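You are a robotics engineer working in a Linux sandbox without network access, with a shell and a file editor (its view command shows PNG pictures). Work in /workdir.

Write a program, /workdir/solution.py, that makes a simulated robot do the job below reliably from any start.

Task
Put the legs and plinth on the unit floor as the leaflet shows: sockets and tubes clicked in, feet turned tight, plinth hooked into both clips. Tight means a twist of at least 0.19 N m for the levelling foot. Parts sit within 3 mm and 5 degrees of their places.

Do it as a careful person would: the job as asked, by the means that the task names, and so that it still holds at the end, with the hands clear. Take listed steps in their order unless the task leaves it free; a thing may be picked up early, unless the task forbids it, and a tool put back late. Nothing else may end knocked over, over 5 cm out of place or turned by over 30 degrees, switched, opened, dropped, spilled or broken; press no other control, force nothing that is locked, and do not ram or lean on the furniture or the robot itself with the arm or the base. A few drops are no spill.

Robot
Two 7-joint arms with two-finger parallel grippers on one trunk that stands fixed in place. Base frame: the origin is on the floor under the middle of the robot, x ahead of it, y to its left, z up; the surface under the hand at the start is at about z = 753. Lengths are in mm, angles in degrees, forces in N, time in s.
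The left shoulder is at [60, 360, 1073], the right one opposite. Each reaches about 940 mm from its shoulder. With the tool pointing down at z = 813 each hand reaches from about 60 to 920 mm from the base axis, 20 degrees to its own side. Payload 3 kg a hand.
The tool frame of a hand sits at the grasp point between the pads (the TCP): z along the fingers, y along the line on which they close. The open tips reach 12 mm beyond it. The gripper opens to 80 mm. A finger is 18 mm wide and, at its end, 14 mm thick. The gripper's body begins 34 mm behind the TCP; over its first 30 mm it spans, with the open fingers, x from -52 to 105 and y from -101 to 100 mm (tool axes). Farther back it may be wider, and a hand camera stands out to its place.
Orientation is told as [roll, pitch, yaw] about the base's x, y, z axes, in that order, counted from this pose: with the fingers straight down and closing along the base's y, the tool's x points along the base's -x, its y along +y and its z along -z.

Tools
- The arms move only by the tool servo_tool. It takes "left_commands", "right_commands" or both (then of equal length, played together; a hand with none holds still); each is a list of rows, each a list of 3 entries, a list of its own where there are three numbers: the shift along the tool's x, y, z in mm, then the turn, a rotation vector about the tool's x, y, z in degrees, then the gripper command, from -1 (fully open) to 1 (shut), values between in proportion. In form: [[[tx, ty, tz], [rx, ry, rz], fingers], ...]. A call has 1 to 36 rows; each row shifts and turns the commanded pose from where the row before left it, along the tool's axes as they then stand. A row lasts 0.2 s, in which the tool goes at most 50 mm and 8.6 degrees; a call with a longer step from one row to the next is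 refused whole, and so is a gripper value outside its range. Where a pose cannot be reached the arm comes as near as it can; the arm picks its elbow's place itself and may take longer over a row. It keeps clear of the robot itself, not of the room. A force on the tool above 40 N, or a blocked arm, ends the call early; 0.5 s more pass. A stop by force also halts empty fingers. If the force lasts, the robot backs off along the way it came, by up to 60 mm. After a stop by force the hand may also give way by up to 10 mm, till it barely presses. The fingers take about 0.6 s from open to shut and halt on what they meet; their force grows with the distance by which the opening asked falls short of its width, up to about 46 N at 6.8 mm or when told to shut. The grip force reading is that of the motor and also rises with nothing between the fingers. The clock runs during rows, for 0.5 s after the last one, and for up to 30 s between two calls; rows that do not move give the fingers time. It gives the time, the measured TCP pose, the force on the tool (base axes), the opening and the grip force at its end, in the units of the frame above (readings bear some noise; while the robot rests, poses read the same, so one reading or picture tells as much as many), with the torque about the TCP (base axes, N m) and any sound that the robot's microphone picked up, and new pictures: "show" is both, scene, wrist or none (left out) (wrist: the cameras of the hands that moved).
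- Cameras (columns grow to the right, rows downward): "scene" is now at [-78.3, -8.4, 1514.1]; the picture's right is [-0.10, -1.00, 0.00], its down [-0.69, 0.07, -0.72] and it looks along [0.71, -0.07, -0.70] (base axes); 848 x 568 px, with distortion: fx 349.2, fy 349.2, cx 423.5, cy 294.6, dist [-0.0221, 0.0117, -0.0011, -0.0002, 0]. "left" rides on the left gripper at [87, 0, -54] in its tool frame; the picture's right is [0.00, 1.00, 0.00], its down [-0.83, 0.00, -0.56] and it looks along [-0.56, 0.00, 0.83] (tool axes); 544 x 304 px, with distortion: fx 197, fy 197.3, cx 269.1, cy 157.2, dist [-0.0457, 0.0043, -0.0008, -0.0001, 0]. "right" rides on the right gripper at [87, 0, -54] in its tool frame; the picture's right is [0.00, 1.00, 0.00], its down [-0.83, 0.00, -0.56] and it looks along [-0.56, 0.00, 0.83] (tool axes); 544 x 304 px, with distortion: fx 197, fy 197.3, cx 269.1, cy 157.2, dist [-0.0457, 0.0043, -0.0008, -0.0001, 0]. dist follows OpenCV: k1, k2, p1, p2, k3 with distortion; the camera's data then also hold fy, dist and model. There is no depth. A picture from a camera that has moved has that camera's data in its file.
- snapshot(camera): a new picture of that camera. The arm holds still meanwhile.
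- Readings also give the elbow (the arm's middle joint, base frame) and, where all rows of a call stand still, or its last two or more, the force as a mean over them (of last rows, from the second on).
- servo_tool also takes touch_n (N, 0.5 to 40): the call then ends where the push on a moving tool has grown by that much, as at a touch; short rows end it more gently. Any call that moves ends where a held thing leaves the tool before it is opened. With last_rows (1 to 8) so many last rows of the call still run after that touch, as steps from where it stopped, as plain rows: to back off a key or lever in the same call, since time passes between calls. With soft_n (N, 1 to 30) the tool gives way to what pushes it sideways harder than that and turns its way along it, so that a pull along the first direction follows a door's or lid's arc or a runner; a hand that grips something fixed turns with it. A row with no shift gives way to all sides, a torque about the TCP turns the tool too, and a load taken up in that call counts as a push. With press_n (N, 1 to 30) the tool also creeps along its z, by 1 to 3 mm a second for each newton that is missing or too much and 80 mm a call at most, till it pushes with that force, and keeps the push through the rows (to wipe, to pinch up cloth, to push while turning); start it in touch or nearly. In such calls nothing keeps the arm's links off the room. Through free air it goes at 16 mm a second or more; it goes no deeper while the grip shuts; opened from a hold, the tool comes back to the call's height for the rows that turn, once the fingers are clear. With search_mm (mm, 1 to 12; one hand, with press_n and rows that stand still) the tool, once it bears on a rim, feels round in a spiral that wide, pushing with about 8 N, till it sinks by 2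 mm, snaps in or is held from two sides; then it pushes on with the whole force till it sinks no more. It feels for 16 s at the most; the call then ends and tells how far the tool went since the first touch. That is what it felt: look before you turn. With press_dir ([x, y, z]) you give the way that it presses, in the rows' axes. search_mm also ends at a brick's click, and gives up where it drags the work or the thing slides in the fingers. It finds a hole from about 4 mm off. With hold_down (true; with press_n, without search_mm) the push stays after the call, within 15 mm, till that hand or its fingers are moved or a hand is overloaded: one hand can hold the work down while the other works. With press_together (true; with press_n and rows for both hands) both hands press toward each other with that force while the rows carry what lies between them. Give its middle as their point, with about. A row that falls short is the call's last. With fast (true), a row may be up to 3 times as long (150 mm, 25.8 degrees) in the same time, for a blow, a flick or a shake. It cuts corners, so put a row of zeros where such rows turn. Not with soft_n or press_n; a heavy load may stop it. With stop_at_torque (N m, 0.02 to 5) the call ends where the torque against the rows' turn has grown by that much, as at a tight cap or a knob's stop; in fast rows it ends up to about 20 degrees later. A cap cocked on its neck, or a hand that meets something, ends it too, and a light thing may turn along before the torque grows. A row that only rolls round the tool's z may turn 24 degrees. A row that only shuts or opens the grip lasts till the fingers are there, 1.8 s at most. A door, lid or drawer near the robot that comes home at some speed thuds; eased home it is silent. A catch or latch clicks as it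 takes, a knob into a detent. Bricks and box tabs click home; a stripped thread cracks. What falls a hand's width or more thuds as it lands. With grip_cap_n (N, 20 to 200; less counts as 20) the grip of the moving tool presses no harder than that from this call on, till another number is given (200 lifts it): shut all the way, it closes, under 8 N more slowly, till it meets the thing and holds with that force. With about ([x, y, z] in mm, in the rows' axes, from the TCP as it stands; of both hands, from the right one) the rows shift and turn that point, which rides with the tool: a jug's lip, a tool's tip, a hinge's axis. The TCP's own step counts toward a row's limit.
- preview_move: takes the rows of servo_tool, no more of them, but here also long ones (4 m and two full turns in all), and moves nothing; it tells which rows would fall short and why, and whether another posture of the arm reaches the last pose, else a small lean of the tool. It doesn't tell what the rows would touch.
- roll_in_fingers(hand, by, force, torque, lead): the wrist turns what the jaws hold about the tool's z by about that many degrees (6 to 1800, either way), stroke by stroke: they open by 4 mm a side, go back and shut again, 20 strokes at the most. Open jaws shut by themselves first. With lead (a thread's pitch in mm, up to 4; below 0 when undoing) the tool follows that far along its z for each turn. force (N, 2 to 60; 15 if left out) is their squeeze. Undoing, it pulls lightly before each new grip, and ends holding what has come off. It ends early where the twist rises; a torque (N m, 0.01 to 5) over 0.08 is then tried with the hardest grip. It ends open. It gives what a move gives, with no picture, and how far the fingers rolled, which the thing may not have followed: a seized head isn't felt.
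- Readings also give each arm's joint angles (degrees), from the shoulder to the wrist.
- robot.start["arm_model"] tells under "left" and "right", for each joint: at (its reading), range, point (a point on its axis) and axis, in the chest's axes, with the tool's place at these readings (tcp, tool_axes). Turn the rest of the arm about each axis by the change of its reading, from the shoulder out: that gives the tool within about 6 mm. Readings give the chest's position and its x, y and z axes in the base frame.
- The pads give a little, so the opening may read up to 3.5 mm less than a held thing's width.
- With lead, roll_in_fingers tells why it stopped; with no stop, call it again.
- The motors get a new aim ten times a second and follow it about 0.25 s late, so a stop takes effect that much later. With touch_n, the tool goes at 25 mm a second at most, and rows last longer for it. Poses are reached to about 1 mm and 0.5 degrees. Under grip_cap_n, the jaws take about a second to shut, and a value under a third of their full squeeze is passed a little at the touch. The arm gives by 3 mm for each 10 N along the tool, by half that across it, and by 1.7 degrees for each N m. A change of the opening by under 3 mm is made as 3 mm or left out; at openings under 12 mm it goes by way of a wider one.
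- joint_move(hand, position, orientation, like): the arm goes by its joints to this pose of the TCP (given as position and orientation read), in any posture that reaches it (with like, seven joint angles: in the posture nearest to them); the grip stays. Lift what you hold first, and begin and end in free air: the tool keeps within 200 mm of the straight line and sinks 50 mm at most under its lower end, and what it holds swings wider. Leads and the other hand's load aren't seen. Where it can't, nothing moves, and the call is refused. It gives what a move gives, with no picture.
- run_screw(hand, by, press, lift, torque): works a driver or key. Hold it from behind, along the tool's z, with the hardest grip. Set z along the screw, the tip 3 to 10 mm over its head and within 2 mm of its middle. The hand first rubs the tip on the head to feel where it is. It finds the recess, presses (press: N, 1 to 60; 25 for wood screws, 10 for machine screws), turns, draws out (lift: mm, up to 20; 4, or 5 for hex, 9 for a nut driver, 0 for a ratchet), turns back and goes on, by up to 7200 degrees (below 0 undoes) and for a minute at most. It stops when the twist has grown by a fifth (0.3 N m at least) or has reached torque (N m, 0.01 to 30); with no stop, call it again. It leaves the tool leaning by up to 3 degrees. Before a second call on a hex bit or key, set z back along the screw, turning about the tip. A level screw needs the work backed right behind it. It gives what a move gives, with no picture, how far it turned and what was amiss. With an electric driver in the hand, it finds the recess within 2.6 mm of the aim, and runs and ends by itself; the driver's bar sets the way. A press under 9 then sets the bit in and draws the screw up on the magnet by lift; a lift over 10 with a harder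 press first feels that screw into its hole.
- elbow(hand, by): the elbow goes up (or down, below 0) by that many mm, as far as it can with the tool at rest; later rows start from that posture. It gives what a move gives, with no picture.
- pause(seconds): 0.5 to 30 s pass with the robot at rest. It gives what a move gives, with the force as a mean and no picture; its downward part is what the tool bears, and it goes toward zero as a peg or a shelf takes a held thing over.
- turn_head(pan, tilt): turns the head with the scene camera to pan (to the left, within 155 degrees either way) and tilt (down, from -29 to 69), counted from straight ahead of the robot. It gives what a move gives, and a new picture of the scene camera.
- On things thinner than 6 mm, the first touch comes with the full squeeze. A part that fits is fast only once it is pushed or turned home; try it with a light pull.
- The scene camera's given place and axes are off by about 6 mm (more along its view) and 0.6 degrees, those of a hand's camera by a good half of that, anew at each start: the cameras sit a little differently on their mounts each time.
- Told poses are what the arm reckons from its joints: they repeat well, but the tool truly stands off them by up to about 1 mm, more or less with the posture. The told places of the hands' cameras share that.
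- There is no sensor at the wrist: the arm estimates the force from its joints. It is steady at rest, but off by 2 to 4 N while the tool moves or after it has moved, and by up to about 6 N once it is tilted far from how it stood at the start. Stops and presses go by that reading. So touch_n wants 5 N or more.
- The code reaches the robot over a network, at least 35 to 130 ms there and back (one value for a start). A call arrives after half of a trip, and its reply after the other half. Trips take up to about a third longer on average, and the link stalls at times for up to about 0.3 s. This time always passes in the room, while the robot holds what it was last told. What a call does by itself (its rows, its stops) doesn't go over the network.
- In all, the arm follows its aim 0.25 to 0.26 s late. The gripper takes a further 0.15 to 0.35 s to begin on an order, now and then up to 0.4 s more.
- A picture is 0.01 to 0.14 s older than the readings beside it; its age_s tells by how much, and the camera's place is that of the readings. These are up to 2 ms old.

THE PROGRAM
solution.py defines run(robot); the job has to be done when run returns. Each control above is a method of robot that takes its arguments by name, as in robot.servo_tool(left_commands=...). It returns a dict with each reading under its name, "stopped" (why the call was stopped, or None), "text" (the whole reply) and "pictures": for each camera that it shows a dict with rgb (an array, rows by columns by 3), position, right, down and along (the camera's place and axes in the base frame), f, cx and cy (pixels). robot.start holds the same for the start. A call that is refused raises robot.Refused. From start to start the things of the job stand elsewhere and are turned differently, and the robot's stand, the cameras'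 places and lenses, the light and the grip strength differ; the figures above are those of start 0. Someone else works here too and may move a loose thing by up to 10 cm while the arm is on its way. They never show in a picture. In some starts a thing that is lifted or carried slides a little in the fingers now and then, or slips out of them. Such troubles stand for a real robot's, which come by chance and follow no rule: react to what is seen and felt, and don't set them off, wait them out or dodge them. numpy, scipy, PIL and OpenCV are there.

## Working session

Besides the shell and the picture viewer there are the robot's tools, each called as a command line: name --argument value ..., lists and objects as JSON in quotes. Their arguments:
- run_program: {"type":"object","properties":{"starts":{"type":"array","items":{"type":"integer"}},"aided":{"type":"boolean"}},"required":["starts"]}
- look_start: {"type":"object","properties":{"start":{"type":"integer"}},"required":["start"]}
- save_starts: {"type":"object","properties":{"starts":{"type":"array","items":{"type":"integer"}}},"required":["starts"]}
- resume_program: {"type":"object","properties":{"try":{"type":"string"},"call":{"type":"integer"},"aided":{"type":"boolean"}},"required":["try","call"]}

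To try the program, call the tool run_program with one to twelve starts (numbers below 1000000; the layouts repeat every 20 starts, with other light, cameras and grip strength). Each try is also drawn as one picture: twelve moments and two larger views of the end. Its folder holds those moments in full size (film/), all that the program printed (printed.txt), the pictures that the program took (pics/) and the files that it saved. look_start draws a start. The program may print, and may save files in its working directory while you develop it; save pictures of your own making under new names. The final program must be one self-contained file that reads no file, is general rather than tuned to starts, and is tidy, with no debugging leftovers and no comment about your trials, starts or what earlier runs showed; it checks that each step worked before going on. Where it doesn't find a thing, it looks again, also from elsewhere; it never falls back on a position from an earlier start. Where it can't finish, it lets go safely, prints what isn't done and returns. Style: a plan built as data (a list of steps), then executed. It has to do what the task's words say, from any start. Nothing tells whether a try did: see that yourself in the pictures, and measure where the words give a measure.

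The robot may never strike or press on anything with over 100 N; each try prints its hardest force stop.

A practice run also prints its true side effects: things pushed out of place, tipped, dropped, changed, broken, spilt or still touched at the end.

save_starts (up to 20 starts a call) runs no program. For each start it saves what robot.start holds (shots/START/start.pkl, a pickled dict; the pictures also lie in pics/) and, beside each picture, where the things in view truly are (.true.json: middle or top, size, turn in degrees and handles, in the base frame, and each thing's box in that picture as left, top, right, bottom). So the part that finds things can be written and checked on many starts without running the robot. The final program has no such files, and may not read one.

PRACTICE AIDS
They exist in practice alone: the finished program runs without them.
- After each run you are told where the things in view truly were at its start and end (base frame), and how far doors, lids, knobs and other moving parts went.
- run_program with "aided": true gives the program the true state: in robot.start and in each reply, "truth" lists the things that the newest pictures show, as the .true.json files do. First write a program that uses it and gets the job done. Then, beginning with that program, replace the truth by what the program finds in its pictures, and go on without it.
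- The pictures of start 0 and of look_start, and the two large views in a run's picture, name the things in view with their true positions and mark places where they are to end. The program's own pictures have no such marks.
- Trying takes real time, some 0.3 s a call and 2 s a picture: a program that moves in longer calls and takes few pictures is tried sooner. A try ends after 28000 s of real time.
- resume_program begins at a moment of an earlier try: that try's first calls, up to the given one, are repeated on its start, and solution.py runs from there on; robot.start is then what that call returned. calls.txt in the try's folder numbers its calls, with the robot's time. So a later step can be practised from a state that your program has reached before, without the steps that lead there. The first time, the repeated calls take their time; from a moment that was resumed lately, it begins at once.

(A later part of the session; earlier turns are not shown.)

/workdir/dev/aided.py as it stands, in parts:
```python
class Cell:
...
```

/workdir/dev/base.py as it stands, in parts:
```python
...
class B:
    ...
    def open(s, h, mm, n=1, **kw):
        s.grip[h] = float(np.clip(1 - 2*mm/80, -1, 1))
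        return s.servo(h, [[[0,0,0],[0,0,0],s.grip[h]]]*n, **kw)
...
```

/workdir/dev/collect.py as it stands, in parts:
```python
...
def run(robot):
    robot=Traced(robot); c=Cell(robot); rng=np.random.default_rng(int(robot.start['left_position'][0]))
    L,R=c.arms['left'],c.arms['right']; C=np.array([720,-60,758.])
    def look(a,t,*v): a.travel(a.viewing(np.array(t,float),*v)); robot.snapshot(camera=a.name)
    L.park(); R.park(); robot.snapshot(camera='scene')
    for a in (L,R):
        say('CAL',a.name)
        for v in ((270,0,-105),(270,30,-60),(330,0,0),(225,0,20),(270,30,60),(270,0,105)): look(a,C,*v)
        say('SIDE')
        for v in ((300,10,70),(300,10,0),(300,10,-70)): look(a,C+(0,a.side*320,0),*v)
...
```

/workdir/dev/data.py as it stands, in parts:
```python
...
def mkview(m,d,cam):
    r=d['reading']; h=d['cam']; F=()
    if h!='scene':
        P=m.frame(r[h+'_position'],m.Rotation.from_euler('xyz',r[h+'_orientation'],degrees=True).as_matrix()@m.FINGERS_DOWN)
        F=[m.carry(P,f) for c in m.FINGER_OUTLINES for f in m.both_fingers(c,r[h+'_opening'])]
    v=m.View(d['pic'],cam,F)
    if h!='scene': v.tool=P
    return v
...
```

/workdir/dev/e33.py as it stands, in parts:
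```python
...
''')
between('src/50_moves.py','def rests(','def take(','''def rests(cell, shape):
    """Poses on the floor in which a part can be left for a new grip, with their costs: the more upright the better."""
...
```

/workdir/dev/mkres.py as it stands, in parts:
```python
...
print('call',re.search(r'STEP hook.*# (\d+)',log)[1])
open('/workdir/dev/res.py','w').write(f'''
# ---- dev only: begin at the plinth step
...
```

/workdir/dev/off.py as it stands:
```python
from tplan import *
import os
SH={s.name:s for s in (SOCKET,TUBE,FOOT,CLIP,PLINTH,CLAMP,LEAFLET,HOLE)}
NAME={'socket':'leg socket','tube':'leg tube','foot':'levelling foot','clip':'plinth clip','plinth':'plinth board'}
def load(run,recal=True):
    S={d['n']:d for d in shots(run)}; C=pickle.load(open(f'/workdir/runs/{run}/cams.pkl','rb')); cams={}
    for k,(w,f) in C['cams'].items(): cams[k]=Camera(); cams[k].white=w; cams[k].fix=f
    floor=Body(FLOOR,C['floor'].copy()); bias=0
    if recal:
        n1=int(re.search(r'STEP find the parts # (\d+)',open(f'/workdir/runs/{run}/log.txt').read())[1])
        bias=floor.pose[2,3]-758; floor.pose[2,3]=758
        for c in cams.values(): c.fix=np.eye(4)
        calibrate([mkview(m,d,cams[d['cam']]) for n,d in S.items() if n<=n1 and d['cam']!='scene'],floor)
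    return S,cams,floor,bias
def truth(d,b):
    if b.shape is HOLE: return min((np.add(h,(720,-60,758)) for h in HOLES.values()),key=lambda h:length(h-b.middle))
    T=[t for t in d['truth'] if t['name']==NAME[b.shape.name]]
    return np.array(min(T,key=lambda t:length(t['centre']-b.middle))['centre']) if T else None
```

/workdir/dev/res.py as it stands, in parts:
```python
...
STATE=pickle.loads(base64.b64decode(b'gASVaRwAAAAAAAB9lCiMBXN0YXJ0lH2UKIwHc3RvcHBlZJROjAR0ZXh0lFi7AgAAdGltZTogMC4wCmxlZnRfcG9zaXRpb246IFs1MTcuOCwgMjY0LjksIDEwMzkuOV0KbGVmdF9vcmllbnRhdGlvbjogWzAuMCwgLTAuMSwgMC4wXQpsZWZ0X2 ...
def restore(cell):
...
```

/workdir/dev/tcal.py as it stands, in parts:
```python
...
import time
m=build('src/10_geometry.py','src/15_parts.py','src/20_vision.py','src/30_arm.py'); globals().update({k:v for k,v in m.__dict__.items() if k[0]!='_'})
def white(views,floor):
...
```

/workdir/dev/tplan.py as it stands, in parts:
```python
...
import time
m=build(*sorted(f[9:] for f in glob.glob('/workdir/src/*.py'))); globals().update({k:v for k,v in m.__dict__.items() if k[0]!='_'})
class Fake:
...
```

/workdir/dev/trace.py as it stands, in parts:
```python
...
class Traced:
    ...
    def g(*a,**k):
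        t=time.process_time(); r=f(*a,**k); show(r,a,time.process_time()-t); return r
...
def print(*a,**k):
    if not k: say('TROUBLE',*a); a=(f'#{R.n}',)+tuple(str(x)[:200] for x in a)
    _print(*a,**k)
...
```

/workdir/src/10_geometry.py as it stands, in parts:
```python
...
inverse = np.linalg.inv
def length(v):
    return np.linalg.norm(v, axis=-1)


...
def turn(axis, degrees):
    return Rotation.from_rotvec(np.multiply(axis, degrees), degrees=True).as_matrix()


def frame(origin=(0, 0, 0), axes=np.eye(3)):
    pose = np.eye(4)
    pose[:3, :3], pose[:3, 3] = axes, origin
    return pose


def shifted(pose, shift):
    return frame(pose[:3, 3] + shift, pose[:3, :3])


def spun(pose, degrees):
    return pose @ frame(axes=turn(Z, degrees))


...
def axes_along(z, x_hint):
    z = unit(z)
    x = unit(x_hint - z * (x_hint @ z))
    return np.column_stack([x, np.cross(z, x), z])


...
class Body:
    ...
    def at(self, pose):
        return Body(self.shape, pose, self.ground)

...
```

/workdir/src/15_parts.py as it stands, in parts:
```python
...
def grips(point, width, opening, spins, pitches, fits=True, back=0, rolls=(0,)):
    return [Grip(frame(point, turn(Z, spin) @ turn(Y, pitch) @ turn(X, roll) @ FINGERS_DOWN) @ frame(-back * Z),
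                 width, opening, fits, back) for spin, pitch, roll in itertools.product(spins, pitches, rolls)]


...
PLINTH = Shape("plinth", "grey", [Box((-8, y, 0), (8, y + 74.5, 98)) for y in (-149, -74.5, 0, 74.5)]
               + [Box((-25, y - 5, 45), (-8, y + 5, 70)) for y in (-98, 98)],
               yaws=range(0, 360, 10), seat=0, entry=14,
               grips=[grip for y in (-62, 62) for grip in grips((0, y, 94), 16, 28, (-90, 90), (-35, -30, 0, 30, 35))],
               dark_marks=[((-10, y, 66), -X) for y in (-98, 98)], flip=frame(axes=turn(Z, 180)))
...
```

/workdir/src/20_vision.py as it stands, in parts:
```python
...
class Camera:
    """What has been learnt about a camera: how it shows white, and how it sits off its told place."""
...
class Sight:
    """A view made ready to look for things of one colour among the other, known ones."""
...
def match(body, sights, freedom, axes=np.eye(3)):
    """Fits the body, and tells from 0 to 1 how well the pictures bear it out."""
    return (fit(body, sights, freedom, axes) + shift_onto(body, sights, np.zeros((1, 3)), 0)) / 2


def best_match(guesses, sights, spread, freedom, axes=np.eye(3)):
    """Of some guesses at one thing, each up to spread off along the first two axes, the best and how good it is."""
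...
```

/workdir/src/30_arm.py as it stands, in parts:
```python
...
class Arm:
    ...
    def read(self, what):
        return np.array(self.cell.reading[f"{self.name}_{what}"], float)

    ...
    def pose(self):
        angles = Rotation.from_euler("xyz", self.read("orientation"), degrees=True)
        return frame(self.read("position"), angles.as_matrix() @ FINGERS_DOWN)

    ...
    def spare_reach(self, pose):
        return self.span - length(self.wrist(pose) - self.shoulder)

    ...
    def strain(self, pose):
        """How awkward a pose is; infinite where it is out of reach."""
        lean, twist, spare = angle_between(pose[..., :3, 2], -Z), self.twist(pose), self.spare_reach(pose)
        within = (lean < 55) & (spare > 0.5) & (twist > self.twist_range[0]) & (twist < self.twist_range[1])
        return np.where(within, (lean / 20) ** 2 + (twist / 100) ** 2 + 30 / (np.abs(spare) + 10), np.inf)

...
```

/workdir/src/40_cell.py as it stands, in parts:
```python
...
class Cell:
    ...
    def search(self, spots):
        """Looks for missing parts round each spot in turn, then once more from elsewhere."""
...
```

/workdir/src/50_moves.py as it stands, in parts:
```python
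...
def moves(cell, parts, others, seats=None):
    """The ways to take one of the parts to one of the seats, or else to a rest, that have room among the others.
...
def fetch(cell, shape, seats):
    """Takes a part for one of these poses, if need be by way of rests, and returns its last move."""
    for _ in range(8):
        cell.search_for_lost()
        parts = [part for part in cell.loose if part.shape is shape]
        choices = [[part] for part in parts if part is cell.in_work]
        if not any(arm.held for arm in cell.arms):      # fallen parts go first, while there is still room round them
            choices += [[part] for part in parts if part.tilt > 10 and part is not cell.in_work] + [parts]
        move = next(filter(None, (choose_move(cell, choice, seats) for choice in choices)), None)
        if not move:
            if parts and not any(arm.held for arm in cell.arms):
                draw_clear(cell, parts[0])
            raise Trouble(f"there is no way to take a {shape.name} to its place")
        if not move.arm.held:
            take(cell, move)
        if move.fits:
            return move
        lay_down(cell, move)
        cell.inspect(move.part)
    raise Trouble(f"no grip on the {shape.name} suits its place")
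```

View /workdir/runs/040_start33/film.png

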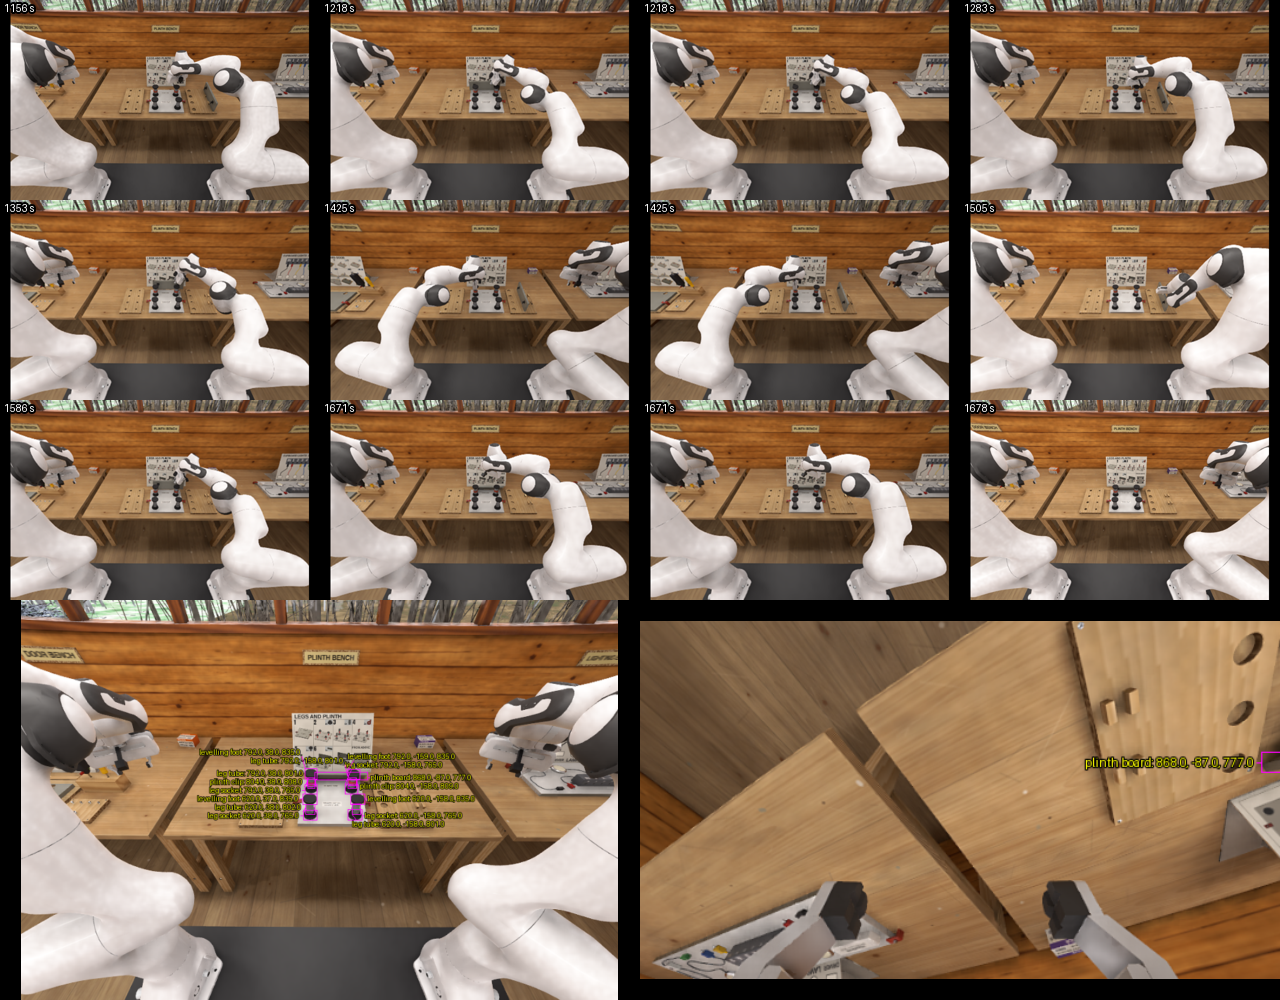

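```bash
cd /workdir && grep -n "MATCH measure_grip" runs/040_start33/log.txt | cut -c1-200; cat > /tmp/lane.py <<'E'
import pickle,sys,glob,numpy as np,base64
src=''.join(open(f).read() for f in sorted(glob.glob('/workdir/src/*.py'))); exec(src)
r=open('/workdir/dev/res.py').read(); exec(r[:r.index('PLAN[:]')])
class Rb: pass
Rb.start=STATE['start']
cell=Cell(Rb); restore(cell); arm=cell.arms[1]; pl=cell.loose[0]
cell.reading=dict(cell.reading); cell.reading['left_position']=[600,660,1023]
seat=cell.seat(PLINTH,'front'); print(seat[:3,3])
for off in ((0,0,0),(2,-11,0),(4,-11,0),(5,-11,0),(4,0,0),(0,11,0),(3,11,0)):
  for yaw in (0,-0.7,0.7):
    pl.pose=spun(shifted(seat,off),yaw)
    print(off,yaw,[(round(float(arm.spare_reach(pl.pose@m.grip.pose)),1)) for m in moves(cell,[pl],cell.boards+cell.things,[seat])],[round(float(arm.spare_reach(pl.pose@g.pose)),1) for g in PLINTH.grips if np.isfinite(arm.strain(seat@g.pose))])
E
python3 /tmp/lane.py
```

```text
30:    MATCH measure_grip plinth [846.9, -86.0, 833.1] tilt 0 yaw 0.2 ERR [0.9, 1.0, 0.1] ttilt 0 tyaw 0.0 q 0.64
119:    MATCH measure_grip plinth [846.7, -83.2, 832.8] tilt 1 yaw 0.3 ERR [0.7, 0.8, 0.8] ttilt 1 tyaw 0.0 q 0.64
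283:    MATCH measure_grip plinth [845.9, -85.0, 832.4] tilt 0 yaw 0.3 ERR [-0.1, 1.0, 0.4] ttilt 0 tyaw 0.0 q 0.66
[851.31676195 -59.7941128  758.3       ]
(0, 0, 0) 0 [2.7, 2.7, 4.5] [2.7, 4.5, 4.5, 2.7]
(0, 0, 0) -0.7 [4.6, 4.6] [4.6, 6.5, 6.5, 4.6]
(0, 0, 0) 0.7 [0.8, 0.8, 2.4] [0.8, 2.4, 2.4, 0.8]
(2, -11, 0) 0 [] [2.6, 4.1, 4.1, 2.6]
(2, -11, 0) -0.7 [] [4.5, 6.2, 6.2, 4.5]
(2, -11, 0) 0.7 [] [0.7, 2.1, 2.1, 0.7]
(4, -11, 0) 0 [] [0.6, 2.2, 2.2, 0.6]
(4, -11, 0) -0.7 [] [2.6, 4.3, 4.3, 2.6]
(4, -11, 0) 0.7 [] [-1.3, 0.1, 0.1, -1.3]
(5, -11, 0) 0 [] [-0.3, 1.2, 1.2, -0.3]
(5, -11, 0) -0.7 [] [1.6, 3.3, 3.3, 1.6]
(5, -11, 0) 0.7 [] [-2.3, -0.9, -0.9, -2.3]
(4, 0, 0) 0 [0.5] [-1.2, 0.5, 0.5, -1.2]
(4, 0, 0) -0.7 [0.7, 0.7, 2.6] [0.7, 2.6, 2.6, 0.7]
(4, 0, 0) 0.7 [] [-3.1, -1.6, -1.6, -3.1]
(0, 11, 0) 0 [0.7, 0.7, 2.6] [0.7, 2.6, 2.6, 0.7]
(0, 11, 0) -0.7 [2.6, 2.6, 4.7] [2.6, 4.7, 4.7, 2.6]
(0, 11, 0) 0.7 [0.6] [-1.2, 0.6, 0.6, -1.2]
(3, 11, 0) 0 [] [-2.2, -0.3, -0.3, -2.2]
(3, 11, 0) -0.7 [1.8] [-0.3, 1.8, 1.8, -0.3]
(3, 11, 0) 0.7 [] [-4.1, -2.4, -2.4, -4.1]
```

```bash
cd /workdir && python3 - <<'E'
import sys; sys.path.insert(0,'/workdir/dev'); from ed import *
sub('src/15_parts.py',("""               grips=[grip for y in (-62, 62) for grip in grips((0, y, 94), 16, 28, (-90, 90), (-35, -30, 0, 30, 35))],""",
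"""               grips=[grip for y in (-62, -52, 52, 62)
                      for grip in grips((0, y, 94), 16, 28, (-90, 90), (-35, -30, 0, 30, 35))],"""))
sub('src/50_moves.py',("if parts and not any(arm.held for arm in cell.arms):","if parts and shape is not PLINTH and not any(arm.held for arm in cell.arms):"))
E
cat >> /tmp/lane.py <<'E'
restore(cell); pl=cell.loose[0]
for dx in (-1.5,0,1.5):
    print([(m.grip.pose[:3,3].tolist(),m.grip.pose[:3,2].round(2).tolist()) for m in moves(cell,[pl],cell.boards+cell.things,[shifted(seat,(dx,0,0))])][:3])
E
python3 /tmp/lane.py | cut -c1-200; grep -n "MATCH measure_grip" runs/0{29,30,31}_*/log.txt | python3 -c "
import sys,re,numpy as np
for l in sys.stdin:
    m=re.search(r'ERR (\[.*?\])',l)
    if m and np.abs(eval(m[1])).max()>2.5: print(l[:170].strip())
"
```

```text
[851.31676195 -59.7941128  758.3       ]
(0, 0, 0) 0 [2.7, 2.7, 4.5, 0.9] [2.7, 4.5, 4.5, 2.7, 0.9, 2.8, 2.8, 0.9]
(0, 0, 0) -0.7 [4.6, 4.6, 2.7] [4.6, 6.5, 6.5, 4.6, 2.7, 4.8, 4.8, 2.7]
(0, 0, 0) 0.7 [0.8, 0.8, 2.4] [0.8, 2.4, 2.4, 0.8, -0.9, 0.9, 0.9, -0.9]
(2, -11, 0) 0 [1.0] [2.6, 4.1, 4.1, 2.6, 1.0, 2.7, 2.7, 1.0]
(2, -11, 0) -0.7 [2.7] [4.5, 6.2, 6.2, 4.5, 2.7, 4.6, 4.6, 2.7]
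(2, -11, 0) 0.7 [] [0.7, 2.1, 2.1, 0.7, -0.8, 0.7, 0.7, -0.8]
(4, -11, 0) 0 [] [0.6, 2.2, 2.2, 0.6, -1.0, 0.7, 0.7, -1.0]
(4, -11, 0) -0.7 [0.8] [2.6, 4.3, 4.3, 2.6, 0.8, 2.6, 2.6, 0.8]
(4, -11, 0) 0.7 [] [-1.3, 0.1, 0.1, -1.3, -2.8, -1.3, -1.3, -2.8]
(5, -11, 0) 0 [] [-0.3, 1.2, 1.2, -0.3, -2.0, -0.3, -0.3, -2.0]
(5, -11, 0) -0.7 [] [1.6, 3.3, 3.3, 1.6, -0.2, 1.7, 1.7, -0.2]
(5, -11, 0) 0.7 [] [-2.3, -0.9, -0.9, -2.3, -3.8, -2.3, -2.3, -3.8]
(4, 0, 0) 0 [0.5] [-1.2, 0.5, 0.5, -1.2, -3.0, -1.1, -1.1, -3.0]
(4, 0, 0) -0.7 [0.7, 0.7, 2.6] [0.7, 2.6, 2.6, 0.7, -1.2, 0.8, 0.8, -1.2]
(4, 0, 0) 0.7 [] [-3.1, -1.6, -1.6, -3.1, -4.8, -3.1, -3.1, -4.8]
(0, 11, 0) 0 [0.7, 0.7, 2.6] [0.7, 2.6, 2.6, 0.7, -1.2, 0.9, 0.9, -1.2]
(0, 11, 0) -0.7 [2.6, 2.6, 4.7, 0.6] [2.6, 4.7, 4.7, 2.6, 0.6, 2.8, 2.8, 0.6]
(0, 11, 0) 0.7 [0.6] [-1.2, 0.6, 0.6, -1.2, -3.0, -1.1, -1.1, -3.0]
(3, 11, 0) 0 [] [-2.2, -0.3, -0.3, -2.2, -4.1, -2.1, -2.1, -4.1]
(3, 11, 0) -0.7 [1.8] [-0.3, 1.8, 1.8, -0.3, -2.4, -0.1, -0.1, -2.4]
(3, 11, 0) 0.7 [] [-4.1, -2.4, -2.4, -4.1, -5.9, -4.0, -4.0, -5.9]
[([0.0, -52.0, 94.0], [-0.0, 0.5, -0.87])]
[([0.0, -62.0, 94.0], [0.0, 0.5, -0.87]), ([0.0, -62.0, 94.0], [0.0, 0.57, -0.82]), ([0.0, -62.0, 94.0], [-0.0, 0.5, -0.87])]
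[([0.0, -62.0, 94.0], [0.0, 0.5, -0.87]), ([0.0, -62.0, 94.0], [0.0, 0.57, -0.82]), ([0.0, -62.0, 94.0], [-0.0, 0.5, -0.87])]
runs/029_start14/log.txt:167:    MATCH measure_grip socket [618.5, -160.6, 822.4] tilt 1 yaw 150.2 ERR [-0.5, -3.6, 0.4] ttilt 2 q 0.77
runs/029_start14/log.txt:228:    MATCH measure_grip socket [619.5, 36.3, 820.6] tilt 0 yaw 150.0 ERR [-0.5, -2.7, 0.6] ttilt 5 q 0.79
runs/029_start15/log.txt:170:    MATCH measure_grip socket [620.2, -157.8, 822.6] tilt 1 yaw -30.2 ERR [3.2, -0.8, 0.6] ttilt 2 q 0.84
runs/029_start15/log.txt:331:    MATCH measure_grip socket [791.3, 38.7, 812.2] tilt 1 yaw 179.2 ERR [3.3, 0.7, 1.2] ttilt 0 q 0.82
runs/029_start15/log.txt:1097:    MATCH measure_grip foot [623.7, 35.9, 880.6] tilt 0 yaw -30.4 ERR [4.7, -0.1, -0.4] ttilt 2 q 0.66
runs/030_start22/log.txt:427:    MATCH measure_grip foot [791.3, -158.4, 880.4] tilt 1 yaw -30.4 ERR [-3.7, -1.4, -0.6] ttilt 0 q 0.72
runs/030_start25/log.txt:553:    MATCH measure_grip foot [619.0, -157.0, 882.7] tilt 0 yaw -44.9 ERR [1.0, -1.0, 2.7] ttilt 0 q 0.70
runs/030_start28/log.txt:641:    MATCH measure_grip foot [613.1, 43.8, 880.1] tilt 7 yaw -12.1 ERR [-5.9, 4.8, 6.1] ttilt 0 q 0.69
runs/030_start29/log.txt:819:    MATCH measure_grip foot [789.3, 36.6, 874.8] tilt 3 yaw -14.0 ERR [-2.7, 0.6, 1.8] ttilt 0 q 0.72
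runs/030_start32/log.txt:395:    MATCH measure_grip clip [799.5, -155.7, 862.5] tilt 2 yaw 17.8 ERR [-0.5, -2.7, -0.5] ttilt 0 tyaw 20.0 q 0.80
runs/031_start22/log.txt:894:    MATCH measure_grip foot [780.6, 41.4, 880.1] tilt 6 yaw -30.9 ERR [-8.4, 3.4, 6.1] ttilt 0 q 0.70
runs/031_start22/log.txt:1117:    MATCH measure_grip plinth [843.6, -62.7, 837.0] tilt 0 yaw -0.0 ERR [0.6, -3.7, 2.0] ttilt 1 tyaw 0.0 q 0.50
runs/031_start25/log.txt:136:    MATCH measure_grip socket [619.7, -156.7, 819.9] tilt 1 yaw -30.1 ERR [0.7, -0.7, 2.9] ttilt 0 q 0.80
runs/031_start25/log.txt:166:    MATCH measure_grip socket [619.5, 37.3, 823.6] tilt 1 yaw -14.9 ERR [0.5, -1.7, 2.6] ttilt 0 q 0.85
runs/031_start32/log.txt:168:    MATCH measure_grip socket [618.0, 37.7, 821.6] tilt 0 yaw -29.8 ERR [3.0, 0.7, 0.6] ttilt 1 q 0.84
runs/031_start32/log.txt:198:    MATCH measure_grip socket [790.2, 37.4, 822.3] tilt 1 yaw -15.1 ERR [3.2, 0.4, 1.3] ttilt 0 q 0.86
runs/031_start32/log.txt:370:    MATCH measure_grip clip [802.8, 42.7, 863.0] tilt 0 yaw 19.8 ERR [2.8, 1.7, 1.0] ttilt 0 tyaw 19.0 q 0.74
runs/031_start32/log.txt:636:    MATCH measure_grip foot [618.6, 37.2, 881.1] tilt 1 yaw -30.0 ERR [2.6, 0.2, 0.1] ttilt 1 q 0.66
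runs/031_start32/log.txt:949:    MATCH measure_grip plinth [840.7, -61.3, 836.6] tilt 0 yaw 0.3 ERR [-0.3, -0.3, 2.6] ttilt 0 tyaw 0.0 q 0.59
```

```bash
cd /workdir && cat dev/tref.py; ls dev; ls runs/030_start28 | head -5; grep -h -B1 "MATCH measure_grip" runs/0{25,26,27,28,29,30,31}_*/log.txt | grep PRIOR | python3 -c "
import sys,re,numpy as np
n=0
for l in sys.stdin:
    m=re.search(r'ERR (\[.*?\])',l); n+=1
    if m and np.abs(eval(m[1])).max()>3.5: print(l[:170].strip())
print(n)
"
```

```text
from off import *
import sys
END={'022_start21':(842,-59),'022_start31':(842,-60),'022_start36':(843,-60),'022_start37':(843,-62),'022_start38':(843,-59),'022_start39':(842,-60),'023_start40':(841,-60),'023_start42':(843,-61),'023_start43':(843,-60),'023_start44':(843,-60),'023_start45':(842,-60),'023_start46':(843,-61),'023_start47':(842,-61),'023_start50':(842,-59),'025_start702':(843,-61),'025_start615':(841,-61),'025_start805':(841,-62)}
def full(run):
    S,cams,floor,bias=load(run,False); log=open(f'/workdir/runs/{run}/log.txt').read()
    part=log[:log.rindex('MATCH see_plinth')]; part=part[part.rindex("'press_n'"):]; ns=[int(n) for n in re.findall(r'#(\d+) picture',part)]
    V=[mkview(m,S[n],cams[S[n]['cam']]) for n in ns]
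    c=Cell(Fake()); c.floor=floor; c.boards=[floor]; floor.ground=floor.pose[2,3]-18
    for s in (SOCKET,TUBE,FOOT,CLIP):
        for k in (PINS if s is CLIP else HOLES): c.fitted[s,k]=Body(s,c.seat(s,k),floor.pose[2,3] if s is SOCKET else -np.inf)
    p=Body(PLINTH,c.seat(PLINTH,'front')); c.loose=[p]
    return c,p,V
if __name__=='__main__':
  rows=[]
  for run in list(END)[int(sys.argv[1])::2]:
    c,p,V=full(run); seat=p.pose; true=np.subtract(END[run],(842.5,-60))
    seen,q=best_match([p.at(seat@frame(Z*r,turn(X,t))) for r in (0,6,12) for t in (0,-3,3)],c.sights(p,V),10,FREE)
    a=(seen.middle-p.middle)[:2]; pin=np.mean([carry(seen.pose,x)-carry(seat,x) for x in PINS.values()],axis=0)[:2]
    flat=p.at(seat); qf=match(flat,c.sights(p,V),(3,3,0,0,0,2)); a2=(flat.middle-p.middle)[:2]
    p.pose=seen.pose; refs=[]
    for k in PINS:
        s=c.fitted[SOCKET,k]; b=s.at(s.pose); qs=match(b,c.sights(s,V),(3,3,0,0,0,0)); refs.append((b.middle-s.middle)[:2])
    f=c.floor.at(c.floor.pose); qq=match(f,c.sights(c.floor,V),(3,3,0,0,0,1)); fr=(carry(f.pose,(131,0,0))-carry(c.floor.pose,(131,0,0)))[:2]
    r=np.mean(refs,axis=0); rows.append(np.r_[true,a,pin,a2,r,fr]); print(run,len(V),'true',true,'free',a,'pin',pin,'flat',a2,'sock',*refs,f'{qs:.2f}','floor',fr,f'{qq:.2f}',flush=True)
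  np.save(f'/tmp/ref{sys.argv[1]}.npy',rows)
aided.py
at.sh
base.py
c0.pkl
cal.py
cams.pkl
collect.py
data.py
drop.py
e1.py
e2.py
e3.py
e30.py
e31.py
e32.py
e33.py
e34.py
e35.py
e36.py
e37.py
e38.py
e39.py
e4.py
e40.py
e41.py
e42.py
e43.py
e44.py
e45.py
e46.py
e5.py
ed.py
final_024.py
hard.py
jm.py
lg.sh
mk.sh
mkres.py
mont.py
off.py
pdrop.py
raw.py
res.py
sab.py
sab2.py
sinks.py
sol_trace_015.py
sol_trace_017.py
t.py
t0.py
t1.py
t11.py
t2.py
t3.py
t4.py
t5.py
t6.py
t7.py
t702.py
t702b.py
t8.py
tcal.py
tclip.py
tdraw.py
tdrop.py
tfind.py
tfoot.py
tfoot2.py
tight.py
tmem.py
tpl.py
tplan.py
tpress.py
trace.py
trec.py
trec2.py
tref.py
tref2.py
tset.py
tsurvey.py
unused.py
vis.py
calls.txt
cams.pkl
film.png
fits.pkl
log.txt
PRIOR grip foot [791.3, -157.6, 879.9] tilt 0 yaw 165.2 ERR [-0.7, -0.6, 4.9] ttilt 0
PRIOR grip socket [791.2, -159.1, 821.8] tilt 0 yaw -29.8 ERR [1.2, 0.9, 6.8] ttilt 1
PRIOR grip socket [791.2, -158.1, 821.1] tilt 0 yaw 149.9 ERR [1.2, -0.1, 6.1] ttilt 0
PRIOR grip socket [618.7, 37.3, 821.1] tilt 0 yaw -150.3 ERR [-1.3, 1.3, 4.1] ttilt 6
PRIOR grip socket [791.2, 36.9, 821.3] tilt 0 yaw 179.8 ERR [3.2, -1.1, 10.3] ttilt 0
PRIOR grip foot [791.0, -158.2, 880.8] tilt 0 yaw -30.4 ERR [-4.0, -1.2, -0.2] ttilt 0
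PRIOR grip foot [619.9, 38.1, 881.0] tilt 0 yaw -15.4 ERR [0.9, -0.9, 7.0] ttilt 0
PRIOR grip foot [791.2, 37.1, 879.9] tilt 0 yaw -15.1 ERR [-0.8, 1.1, 6.9] ttilt 0
PRIOR grip foot [790.4, 37.0, 880.6] tilt 0 yaw -30.0 ERR [1.4, -1.0, 6.6] ttilt 0
PRIOR grip foot [791.1, 38.1, 881.0] tilt 0 yaw -29.9 ERR [-7.9, 4.1, 5.0] ttilt 4
PRIOR grip plinth [840.0, -60.0, 832.8] tilt 0 yaw 0.1 ERR [1.0, -4.0, 2.8] ttilt 0 tyaw 0.0
PRIOR grip socket [620.7, -156.8, 822.2] tilt 0 yaw -30.0 ERR [1.7, -0.8, 5.2] ttilt 0
PRIOR grip foot [791.5, -156.6, 881.3] tilt 0 yaw 149.7 ERR [4.5, 1.4, -2.7] ttilt 1
PRIOR grip foot [791.6, -159.1, 882.0] tilt 0 yaw -45.4 ERR [1.6, -0.1, 4.0] ttilt 0
418grep: runs/028_*/log.txt: No such file or directory
```

```bash
cd /workdir && cat dev/off.py; ls runs/*/fits.pkl; cat dev/tset.py | head -40
```

```text
from tplan import *
import os
SH={s.name:s for s in (SOCKET,TUBE,FOOT,CLIP,PLINTH,CLAMP,LEAFLET,HOLE)}
NAME={'socket':'leg socket','tube':'leg tube','foot':'levelling foot','clip':'plinth clip','plinth':'plinth board'}
def load(run,recal=True):
    S={d['n']:d for d in shots(run)}; C=pickle.load(open(f'/workdir/runs/{run}/cams.pkl','rb')); cams={}
    for k,(w,f) in C['cams'].items(): cams[k]=Camera(); cams[k].white=w; cams[k].fix=f
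    floor=Body(FLOOR,C['floor'].copy()); bias=0
    if recal:
        n1=int(re.search(r'STEP find the parts # (\d+)',open(f'/workdir/runs/{run}/log.txt').read())[1])
        bias=floor.pose[2,3]-758; floor.pose[2,3]=758
        for c in cams.values(): c.fix=np.eye(4)
        calibrate([mkview(m,d,cams[d['cam']]) for n,d in S.items() if n<=n1 and d['cam']!='scene'],floor)
    return S,cams,floor,bias
def truth(d,b):
    if b.shape is HOLE: return min((np.add(h,(720,-60,758)) for h in HOLES.values()),key=lambda h:length(h-b.middle))
    T=[t for t in d['truth'] if t['name']==NAME[b.shape.name]]
    return np.array(min(T,key=lambda t:length(t['centre']-b.middle))['centre']) if T else None
runs/017_start0/fits.pkl
runs/017_start1/fits.pkl
runs/017_start2/fits.pkl
runs/017_start3/fits.pkl
runs/017_start4/fits.pkl
runs/017_start5/fits.pkl
runs/017_start6/fits.pkl
runs/017_start7/fits.pkl
runs/020_start10/fits.pkl
runs/020_start11/fits.pkl
runs/020_start2/fits.pkl
runs/020_start5/fits.pkl
runs/020_start6/fits.pkl
runs/020_start7/fits.pkl
runs/020_start8/fits.pkl
runs/020_start9/fits.pkl
runs/021_start12/fits.pkl
runs/021_start13/fits.pkl
runs/021_start14/fits.pkl
runs/021_start15/fits.pkl
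runs/021_start2/fits.pkl
runs/021_start5/fits.pkl
runs/021_start8/fits.pkl
runs/021_start9/fits.pkl
runs/022_start21/fits.pkl
runs/022_start31/fits.pkl
runs/022_start36/fits.pkl
runs/022_start37/fits.pkl
runs/022_start38/fits.pkl
runs/022_start39/fits.pkl
runs/023_start40/fits.pkl
runs/023_start42/fits.pkl
runs/023_start43/fits.pkl
runs/023_start44/fits.pkl
runs/023_start45/fits.pkl
runs/023_start46/fits.pkl
runs/023_start47/fits.pkl
runs/023_start50/fits.pkl
runs/025_start615/fits.pkl
runs/025_start702/fits.pkl
runs/025_start805/fits.pkl
runs/026_start1/fits.pkl
runs/026_start2/fits.pkl
runs/026_start3/fits.pkl
runs/026_start4/fits.pkl
runs/026_start5/fits.pkl
runs/026_start6/fits.pkl
runs/027_start10/fits.pkl
runs/027_start11/fits.pkl
runs/027_start12/fits.pkl
runs/027_start7/fits.pkl
runs/027_start8/fits.pkl
runs/027_start9/fits.pkl
runs/029_start13/fits.pkl
runs/029_start14/fits.pkl
runs/029_start15/fits.pkl
runs/029_start16/fits.pkl
runs/029_start17/fits.pkl
runs/029_start18/fits.pkl
runs/030_start22/fits.pkl
runs/030_start25/fits.pkl
runs/030_start28/fits.pkl
runs/030_start29/fits.pkl
runs/030_start32/fits.pkl
runs/030_start33/fits.pkl
runs/031_start22/fits.pkl
runs/031_start25/fits.pkl
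runs/031_start28/fits.pkl
runs/031_start29/fits.pkl
runs/031_start32/fits.pkl
runs/031_start33/fits.pkl
runs/032_start33/fits.pkl
runs/033_start33/fits.pkl
runs/034_start33/fits.pkl
runs/035_start33/fits.pkl
runs/036_start33/fits.pkl
runs/037_start33/fits.pkl
runs/038_start33/fits.pkl
runs/039_start33/fits.pkl
runs/040_start33/fits.pkl
from off import *
import sys
run=sys.argv[1]; ns=list(map(int,sys.argv[2].split(','))); spot=np.array(eval(sys.argv[3]),float); shape=SH[sys.argv[4]]
S,cams,floor,bias=load(run,False); V=[mkview(m,S[n],cams[S[n]['cam']]) for n in ns]
c=mkcell(); known=[b for b in c.loose if length(b.middle[:2]-spot)>20 and b.shape is not CLIP]
lv=[floor.pose[2,3],floor.pose[2,3]-18]; sights=[Sight(v,shape.colour,known) for v in V]
B=[]
for w in ways_to_lie(shape,spot,lv):
    if w.tilt<1:
        z=w.middle[2]; b,q=best_match([w],sights,.3*shape.size,SLIDING); print(b.middle,round(q,2)); B.append(b.at(b.pose)); q=match(b,sights,FREE); print('   free',b.middle,round(b.tilt),round(q,2))
for q,b in find([shape],V,known,around(spot,30),lv): print('find',b.middle,b.tilt,q)
save('t',tile([draw(m,s,[B[0]],5,260) for s in sights],3))
```

```bash
cd /workdir && cat dev/tplan.py | head -40; cat > dev/tgrip.py <<'E'
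from off import *
import sys,glob
out=[]
runs=[r.split('/')[-2] for r in sorted(glob.glob('/workdir/runs/0*/fits.pkl')) if r.split('/')[-2][:3] in('025','026','027','029','030','031')]
for run in runs[int(sys.argv[1])::2]:
    F=pickle.load(open(f'/workdir/runs/{run}/fits.pkl','rb')); C=pickle.load(open(f'/workdir/runs/{run}/cams.pkl','rb')); cams={}
    for k,(w,f) in C['cams'].items(): cams[k]=Camera(); cams[k].white=w; cams[k].fix=f
    for f in F:
        if f['who']!='grip' or f['shape']=='plinth': continue
        n=f['ns'][0]; p=glob.glob(f'/workdir/runs/{run}/v{n:04d}_*.pkl')
        if not p: continue
        d=pickle.load(open(p[0],'rb')); d['n']=n
        if not d.get('truth'): continue
        part=Body(SH[f['shape']],f['pose']); t=truth(d,part)
        if t is None or length(t-part.middle)>25: continue
        v=mkview(m,d,cams[d['cam']]); others=[Body(SH[a],b,c) for a,b,c in f['things']]
        S=[Sight(v,part.shape.colour,others)]; tool=f['tool']; grip=inverse(part.pose)@tool
        axes=axes_along(tool[:3,1],np.cross(part.pose[:3,2],tool[:3,1])); fr=np.array((4,4,1.5,0,5,5))
        rec=dict(run=run,n=n,shape=f['shape'],prior=part.middle-t,slides=[])
        G=[part.at(tool@frame(axes=turn(Y,tip))@inverse(grip)) for tip in (0,-12,12,-24,24)]
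        b,q=best_match(G,S,10,fr,axes); rec['best']=(b.middle-t,b.tilt,q)
        for s in (0,3,6,9,12):
            b=part.at(shifted(part.pose,-s*Z)); q=match(b,S,0.3*fr,axes); rec['slides'].append((b.middle-t,b.tilt,q))
        out.append(rec)
pickle.dump(out,open(f'/tmp/grip{sys.argv[1]}.pkl','wb'))
E
cd dev; (timeout 560 python3 tgrip.py 0 & timeout 560 python3 tgrip.py 1; wait); ls -la /tmp/grip*.pkl
```

```text
from data import *
import time
m=build(*sorted(f[9:] for f in glob.glob('/workdir/src/*.py'))); globals().update({k:v for k,v in m.__dict__.items() if k[0]!='_'})
class Fake:
    start=pickle.load(open('/workdir/shots/0/start.pkl','rb'))
    def preview_move(s,**k): assert len(list(k.values())[0])<=36; return {'text':'ok'}
m.Arm.park=lambda s:None
def mkcell():
    c=Cell(Fake()); c.floor=Body(FLOOR,frame((720,-60,758))); c.boards=[c.floor]; c.add_board((-3000,-3000,-100),(3000,3000,-18)); c.add_board((-165,210,-18),(180,400,0)); c.add_board((-165,-425,-18),(175,-200,0))
    c.fixtures=[Body(LEAFLET,LEAFLET.resting(np.array([1020,-60,740.]),27,10))]+[Body(CLAMP,frame((712,y,740),turn(Z,90))) for y in(100,-220)]
    c.loose=[Body(PLINTH,frame((725,-459.5,758),turn(Z,-90)))]+[Body(CLIP,frame((x,y,758),turn(Z,a))) for x,y,a in((620,-395,-31),(820,-364,21))]
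    for i in range(4):
        x=600+85*i; c.loose+=[Body(SOCKET,frame((x,202,758))),Body(FOOT,frame((x,292,743))),Body(TUBE,frame((x,-300,748)))]
    c.free_spots=[*carry(c.floor.pose,BETWEEN_LEGS),*(np.array([x,202,758.]) for x in(642.5,727.5,812.5))]
    return c
def show(r,t): return r and f"{r.arm.name} {r.part.middle.round()} tilt {r.part.tilt:.0f}->{angle_between(r.goal[:3,2],Z):.0f} at {r.goal[:3,3].round()} grip {r.grip.pose[:3,3].round()} pitch {angle_between(r.grip.pose[:3,2],-Z):.0f} twist {[round(float(r.arm.twist(p@r.grip.pose))) for p in(r.part.pose,r.goal)]} spare {[round(float(r.arm.spare_reach(p@r.grip.pose))) for p in(r.part.pose,r.goal)]} {t:.1f}s"
def do(c,shape,corner,parts=None,v=True):
    seat=spun(c.seat(shape,corner),20 if shape is CLIP else 0); parts=parts or [p for p in c.loose if p.shape is shape]
    for k in range(5):
        t=time.time(); r=choose_move(c,parts,[spun(seat,a) for a in(ALL_ROUND if shape.round else[0])])
        if v: print(shape.name,corner,r and r.fits,show(r,time.time()-t))
        if not r: return 'X'
        r.part.pose=r.goal; parts=[r.part]
        if r.fits: c.loose.remove(r.part); c.fitted[shape,corner]=r.part; return k
    return 'L'
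if __name__=='__main__':
    c=mkcell()
    for shape,cs in((SOCKET,HOLES),(TUBE,HOLES),(CLIP,PINS),(FOOT,HOLES),(PLINTH,['front'])):
        for k in cs: do(c,shape,k)
-rw-r--r-- 1 agent agent 133162 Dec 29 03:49 /tmp/grip0.pkl
-rw-r--r-- 1 agent agent 127286 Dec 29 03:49 /tmp/grip1.pkl
```

```bash
cd /workdir && cat > /tmp/an.py <<'E'
import pickle,numpy as np
np.set_printoptions(precision=1,suppress=True)
R=pickle.load(open('/tmp/grip0.pkl','rb'))+pickle.load(open('/tmp/grip1.pkl','rb')); print(len(R))
L=np.linalg.norm
def cur(r): return r['best'] if r['best'][2]>r['slides'][0][2]+0.1 else r['slides'][0]
def alt(margin,pen):
    def f(r):
        s=max(enumerate(r['slides']),key=lambda e:e[1][2]-pen*(e[0]>0))[1]
        return r['best'] if r['best'][2]>s[2]+margin else s
    return f
for r in R:
    if abs(r['prior'][2])>3.5 or L(cur(r)[0][:2])>3.5:
        print(r['run'],r['n'],r['shape'],'prior',r['prior'],'cur',cur(r)[0],'| best',r['best'][0],round(r['best'][1]),round(r['best'][2],2),'|',[(e[0].round(1).tolist(),round(e[2],2)) for e in r['slides'][:4]])
for name,f in [('prior',lambda r:(r['prior'],)),('cur',cur)]+[(f'alt{a,b}',alt(a,b)) for a in (0.1,0.05) for b in (0,0.02,0.05,0.1)]:
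    for sh in ('socket','tube','clip','foot'):
        e=np.array([f(r)[0] for r in R if r['shape']==sh]); l=L(e[:,:2],axis=1)
        print(f"{name:16}{sh:7} n{len(e)} lat rms {np.sqrt((l**2).mean()):.2f} max {l.max():.1f} >3: {(l>3).sum()} z max {np.abs(e[:,2]).max():.1f} >3: {(np.abs(e[:,2])>3).sum()}")
E
python3 /tmp/an.py
```

```text
399
027_start11 80 socket prior [1.2 0.9 6.8] cur [1.  0.4 2.6] | best [1.5 0.6 2.2] 0 0.85 | [([1.0, 0.4, 2.6], np.float64(0.84)), ([1.2, 0.5, 2.4], np.float64(0.85)), ([1.3, 0.5, 2.3], np.float64(0.85)), ([1.6, 0.6, 2.1], np.float64(0.84))]
027_start9 113 socket prior [ 1.2 -0.1  6.1] cur [-0.7  1.   1.5] | best [-0.2  1.3  0.6] 1 0.82 | [([-0.7, 1.0, 1.5], np.float64(0.83)), ([-0.4, 1.2, 0.7], np.float64(0.81)), ([-0.1, 1.2, 0.5], np.float64(0.81)), ([0.1, 1.2, 0.3], np.float64(0.81))]
029_start14 136 socket prior [ 0.7 -3.1 -0.5] cur [-0.5 -3.6  0.4] | best [ 0.5 -4.8 -0.2] 1 0.78 | [([-0.5, -3.6, 0.4], np.float64(0.77)), ([-0.2, -3.8, 0.2], np.float64(0.76)), ([1.1, -3.5, -5.9], np.float64(0.07)), ([1.0, -3.4, -8.3], np.float64(0.07))]
030_start29 644 foot prior [-0.8  1.1  6.9] cur [-2.7  0.6  1.8] | best [-2.7  0.6  1.8] 3 0.72 | [([-3.2, 1.3, 4.6], np.float64(0.49)), ([-2.4, 0.8, 1.8], np.float64(0.69)), ([-1.3, 0.3, 1.2], np.float64(0.68)), ([-0.8, -0.1, 0.8], np.float64(0.68))]
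031_start25 107 socket prior [ 1.7 -0.8  5.2] cur [ 0.7 -0.7  2.9] | best [ 0.8 -0.9  2.6] 0 0.81 | [([0.7, -0.7, 2.9], np.float64(0.8)), ([0.8, -0.8, 2.7], np.float64(0.81)), ([1.0, -1.0, 2.4], np.float64(0.81)), ([1.2, -1.1, 2.1], np.float64(0.81))]
031_start29 347 foot prior [ 1.6 -0.1  4. ] cur [0.2 0.5 2.1] | best [-3.3  0.1  3.3] 2 0.73 | [([0.2, 0.5, 2.1], np.float64(0.72)), ([0.9, 0.6, 1.9], np.float64(0.71)), ([1.3, 0.7, 1.7], np.float64(0.71)), ([1.0, 0.4, -4.6], np.float64(0.18))]
027_start10 577 foot prior [-0.7 -0.6  4.9] cur [ 0.3 -1.4  0.2] | best [ 0.3 -1.4  0.2] 2 0.66 | [([-2.0, -1.6, 5.7], np.float64(0.49)), ([-0.6, -1.4, 0.7], np.float64(0.65)), ([0.3, -1.0, 0.0], np.float64(0.65)), ([1.1, -0.8, -0.5], np.float64(0.64))]
029_start13 673 socket prior [-1.3  1.3  4.1] cur [1.1 0.7 0.1] | best [1.  0.8 0.2] 7 0.86 | [([1.1, 0.7, 0.1], np.float64(0.85)), ([1.3, 0.5, -0.1], np.float64(0.85)), ([1.6, 0.3, -0.5], np.float64(0.85)), ([2.0, 0.0, -0.9], np.float64(0.84))]
029_start15 274 socket prior [ 3.2 -1.1 10.3] cur [3.3 0.7 1.2] | best [3.3 0.7 1.2] 1 0.82 | [([2.3, -0.3, 8.3], np.float64(0.19)), ([2.7, 0.8, 2.0], np.float64(0.84)), ([3.0, 0.6, 1.3], np.float64(0.82)), ([3.2, 0.5, 1.1], np.float64(0.82))]
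029_start15 918 foot prior [ 0.9 -0.1  0.6] cur [ 4.7 -0.1 -0.4] | best [ 4.7 -0.1 -0.4] 0 0.66 | [([1.7, -0.2, 0.4], np.float64(0.56)), ([2.5, -0.5, 0.0], np.float64(0.57)), ([0.7, 0.1, -5.7], np.float64(0.06)), ([0.5, 0.3, -9.0], np.float64(0.1))]
030_start22 315 foot prior [-4.  -1.2 -0.2] cur [-3.7 -1.4 -0.6] | best [ 0.6 -0.6 -1.8] 0 0.72 | [([-3.7, -1.4, -0.6], np.float64(0.72)), ([-3.5, -1.3, -0.7], np.float64(0.71)), ([-4.6, -1.7, -5.7], np.float64(0.23)), ([-4.2, -1.5, -8.9], np.float64(0.18))]
030_start28 491 foot prior [ 0.9 -0.9  7. ] cur [-5.9  4.8  6.1] | best [-5.9  4.8  6.1] 7 0.69 | [([-0.5, 0.9, 5.2], np.float64(0.35)), ([0.1, 1.1, 1.3], np.float64(0.64)), ([0.9, 0.6, 0.6], np.float64(0.66)), ([1.6, 0.2, -0.0], np.float64(0.66))]
031_start22 712 foot prior [ 1.4 -1.   6.6] cur [-8.4  3.4  6.1] | best [-8.4  3.4  6.1] 6 0.7 | [([-1.8, -0.1, 5.7], np.float64(0.51)), ([-0.7, -0.7, 1.6], np.float64(0.65)), ([-0.1, -1.0, 1.2], np.float64(0.63)), ([0.5, -1.3, 0.8], np.float64(0.64))]
031_start22 724 foot prior [-7.9  4.1  5. ] cur [ 0.6 -0.8  1. ] | best [ 0.6 -0.8  1. ] 4 0.77 | [([-6.5, 2.8, 4.2], np.float64(0.63)), ([-5.9, 2.5, 3.9], np.float64(0.65)), ([-6.7, 3.0, 0.5], np.float64(0.19)), ([-7.3, 3.3, -3.7], np.float64(0.15))]
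prior           socket  n126 lat rms 1.70 max 3.7 >3: 7 z max 10.3 >3: 6
prior           tube    n116 lat rms 1.49 max 4.0 >3: 4 z max 1.8 >3: 0
prior           clip    n54 lat rms 1.39 max 3.1 >3: 1 z max 1.5 >3: 0
prior           foot    n103 lat rms 1.84 max 8.9 >3: 4 z max 7.0 >3: 6
cur             socket  n126 lat rms 1.76 max 3.7 >3: 7 z max 2.9 >3: 0
cur             tube    n116 lat rms 1.65 max 3.0 >3: 0 z max 2.0 >3: 0
cur             clip    n54 lat rms 1.65 max 3.2 >3: 1 z max 2.2 >3: 0
cur             foot    n103 lat rms 1.90 max 9.0 >3: 4 z max 6.1 >3: 2
alt(0.1, 0)     socket  n126 lat rms 1.83 max 3.9 >3: 7 z max 2.7 >3: 0
alt(0.1, 0)     tube    n116 lat rms 1.71 max 3.3 >3: 1 z max 3.0 >3: 0
alt(0.1, 0)     clip    n54 lat rms 1.81 max 4.6 >3: 2 z max 2.2 >3: 0
alt(0.1, 0)     foot    n103 lat rms 1.57 max 4.0 >3: 1 z max 2.8 >3: 0
alt(0.1, 0.02)  socket  n126 lat rms 1.76 max 3.7 >3: 6 z max 2.9 >3: 0
alt(0.1, 0.02)  tube    n116 lat rms 1.65 max 3.0 >3: 0 z max 2.0 >3: 0
alt(0.1, 0.02)  clip    n54 lat rms 1.71 max 3.2 >3: 1 z max 2.2 >3: 0
alt(0.1, 0.02)  foot    n103 lat rms 1.52 max 4.7 >3: 2 z max 2.8 >3: 0
alt(0.1, 0.05)  socket  n126 lat rms 1.76 max 3.7 >3: 6 z max 2.9 >3: 0
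alt(0.1, 0.05)  tube    n116 lat rms 1.65 max 3.0 >3: 0 z max 2.0 >3: 0
alt(0.1, 0.05)  clip    n54 lat rms 1.65 max 3.2 >3: 1 z max 2.2 >3: 0
alt(0.1, 0.05)  foot    n103 lat rms 1.51 max 4.7 >3: 2 z max 2.8 >3: 0
alt(0.1, 0.1)   socket  n126 lat rms 1.76 max 3.7 >3: 6 z max 2.9 >3: 0
alt(0.1, 0.1)   tube    n116 lat rms 1.65 max 3.0 >3: 0 z max 2.0 >3: 0
alt(0.1, 0.1)   clip    n54 lat rms 1.65 max 3.2 >3: 1 z max 2.2 >3: 0
alt(0.1, 0.1)   foot    n103 lat rms 1.51 max 4.7 >3: 2 z max 2.8 >3: 0
alt(0.05, 0)    socket  n126 lat rms 1.83 max 3.9 >3: 7 z max 2.7 >3: 0
alt(0.05, 0)    tube    n116 lat rms 1.71 max 3.3 >3: 1 z max 3.0 >3: 0
alt(0.05, 0)    clip    n54 lat rms 1.81 max 4.6 >3: 2 z max 2.2 >3: 0
alt(0.05, 0)    foot    n103 lat rms 2.17 max 10.1 >3: 8 z max 10.0 >3: 2
alt(0.05, 0.02) socket  n126 lat rms 1.76 max 3.7 >3: 6 z max 2.9 >3: 0
alt(0.05, 0.02) tube    n116 lat rms 1.65 max 3.0 >3: 0 z max 2.0 >3: 0
alt(0.05, 0.02) clip    n54 lat rms 1.71 max 3.2 >3: 1 z max 2.2 >3: 0
alt(0.05, 0.02) foot    n103 lat rms 2.13 max 10.1 >3: 8 z max 10.0 >3: 2
alt(0.05, 0.05) socket  n126 lat rms 1.76 max 3.7 >3: 6 z max 2.9 >3: 0
alt(0.05, 0.05) tube    n116 lat rms 1.65 max 3.0 >3: 0 z max 2.0 >3: 0
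alt(0.05, 0.05) clip    n54 lat rms 1.64 max 3.2 >3: 1 z max 2.2 >3: 0
alt(0.05, 0.05) foot    n103 lat rms 2.14 max 10.1 >3: 8 z max 10.0 >3: 2
alt(0.05, 0.1)  socket  n126 lat rms 1.76 max 3.7 >3: 6 z max 2.9 >3: 0
alt(0.05, 0.1)  tube    n116 lat rms 1.65 max 3.0 >3: 0 z max 2.0 >3: 0
alt(0.05, 0.1)  clip    n54 lat rms 1.64 max 3.2 >3: 1 z max 2.2 >3: 0
alt(0.05, 0.1)  foot    n103 lat rms 2.14 max 10.1 >3: 8 z max 10.0 >3: 2
```

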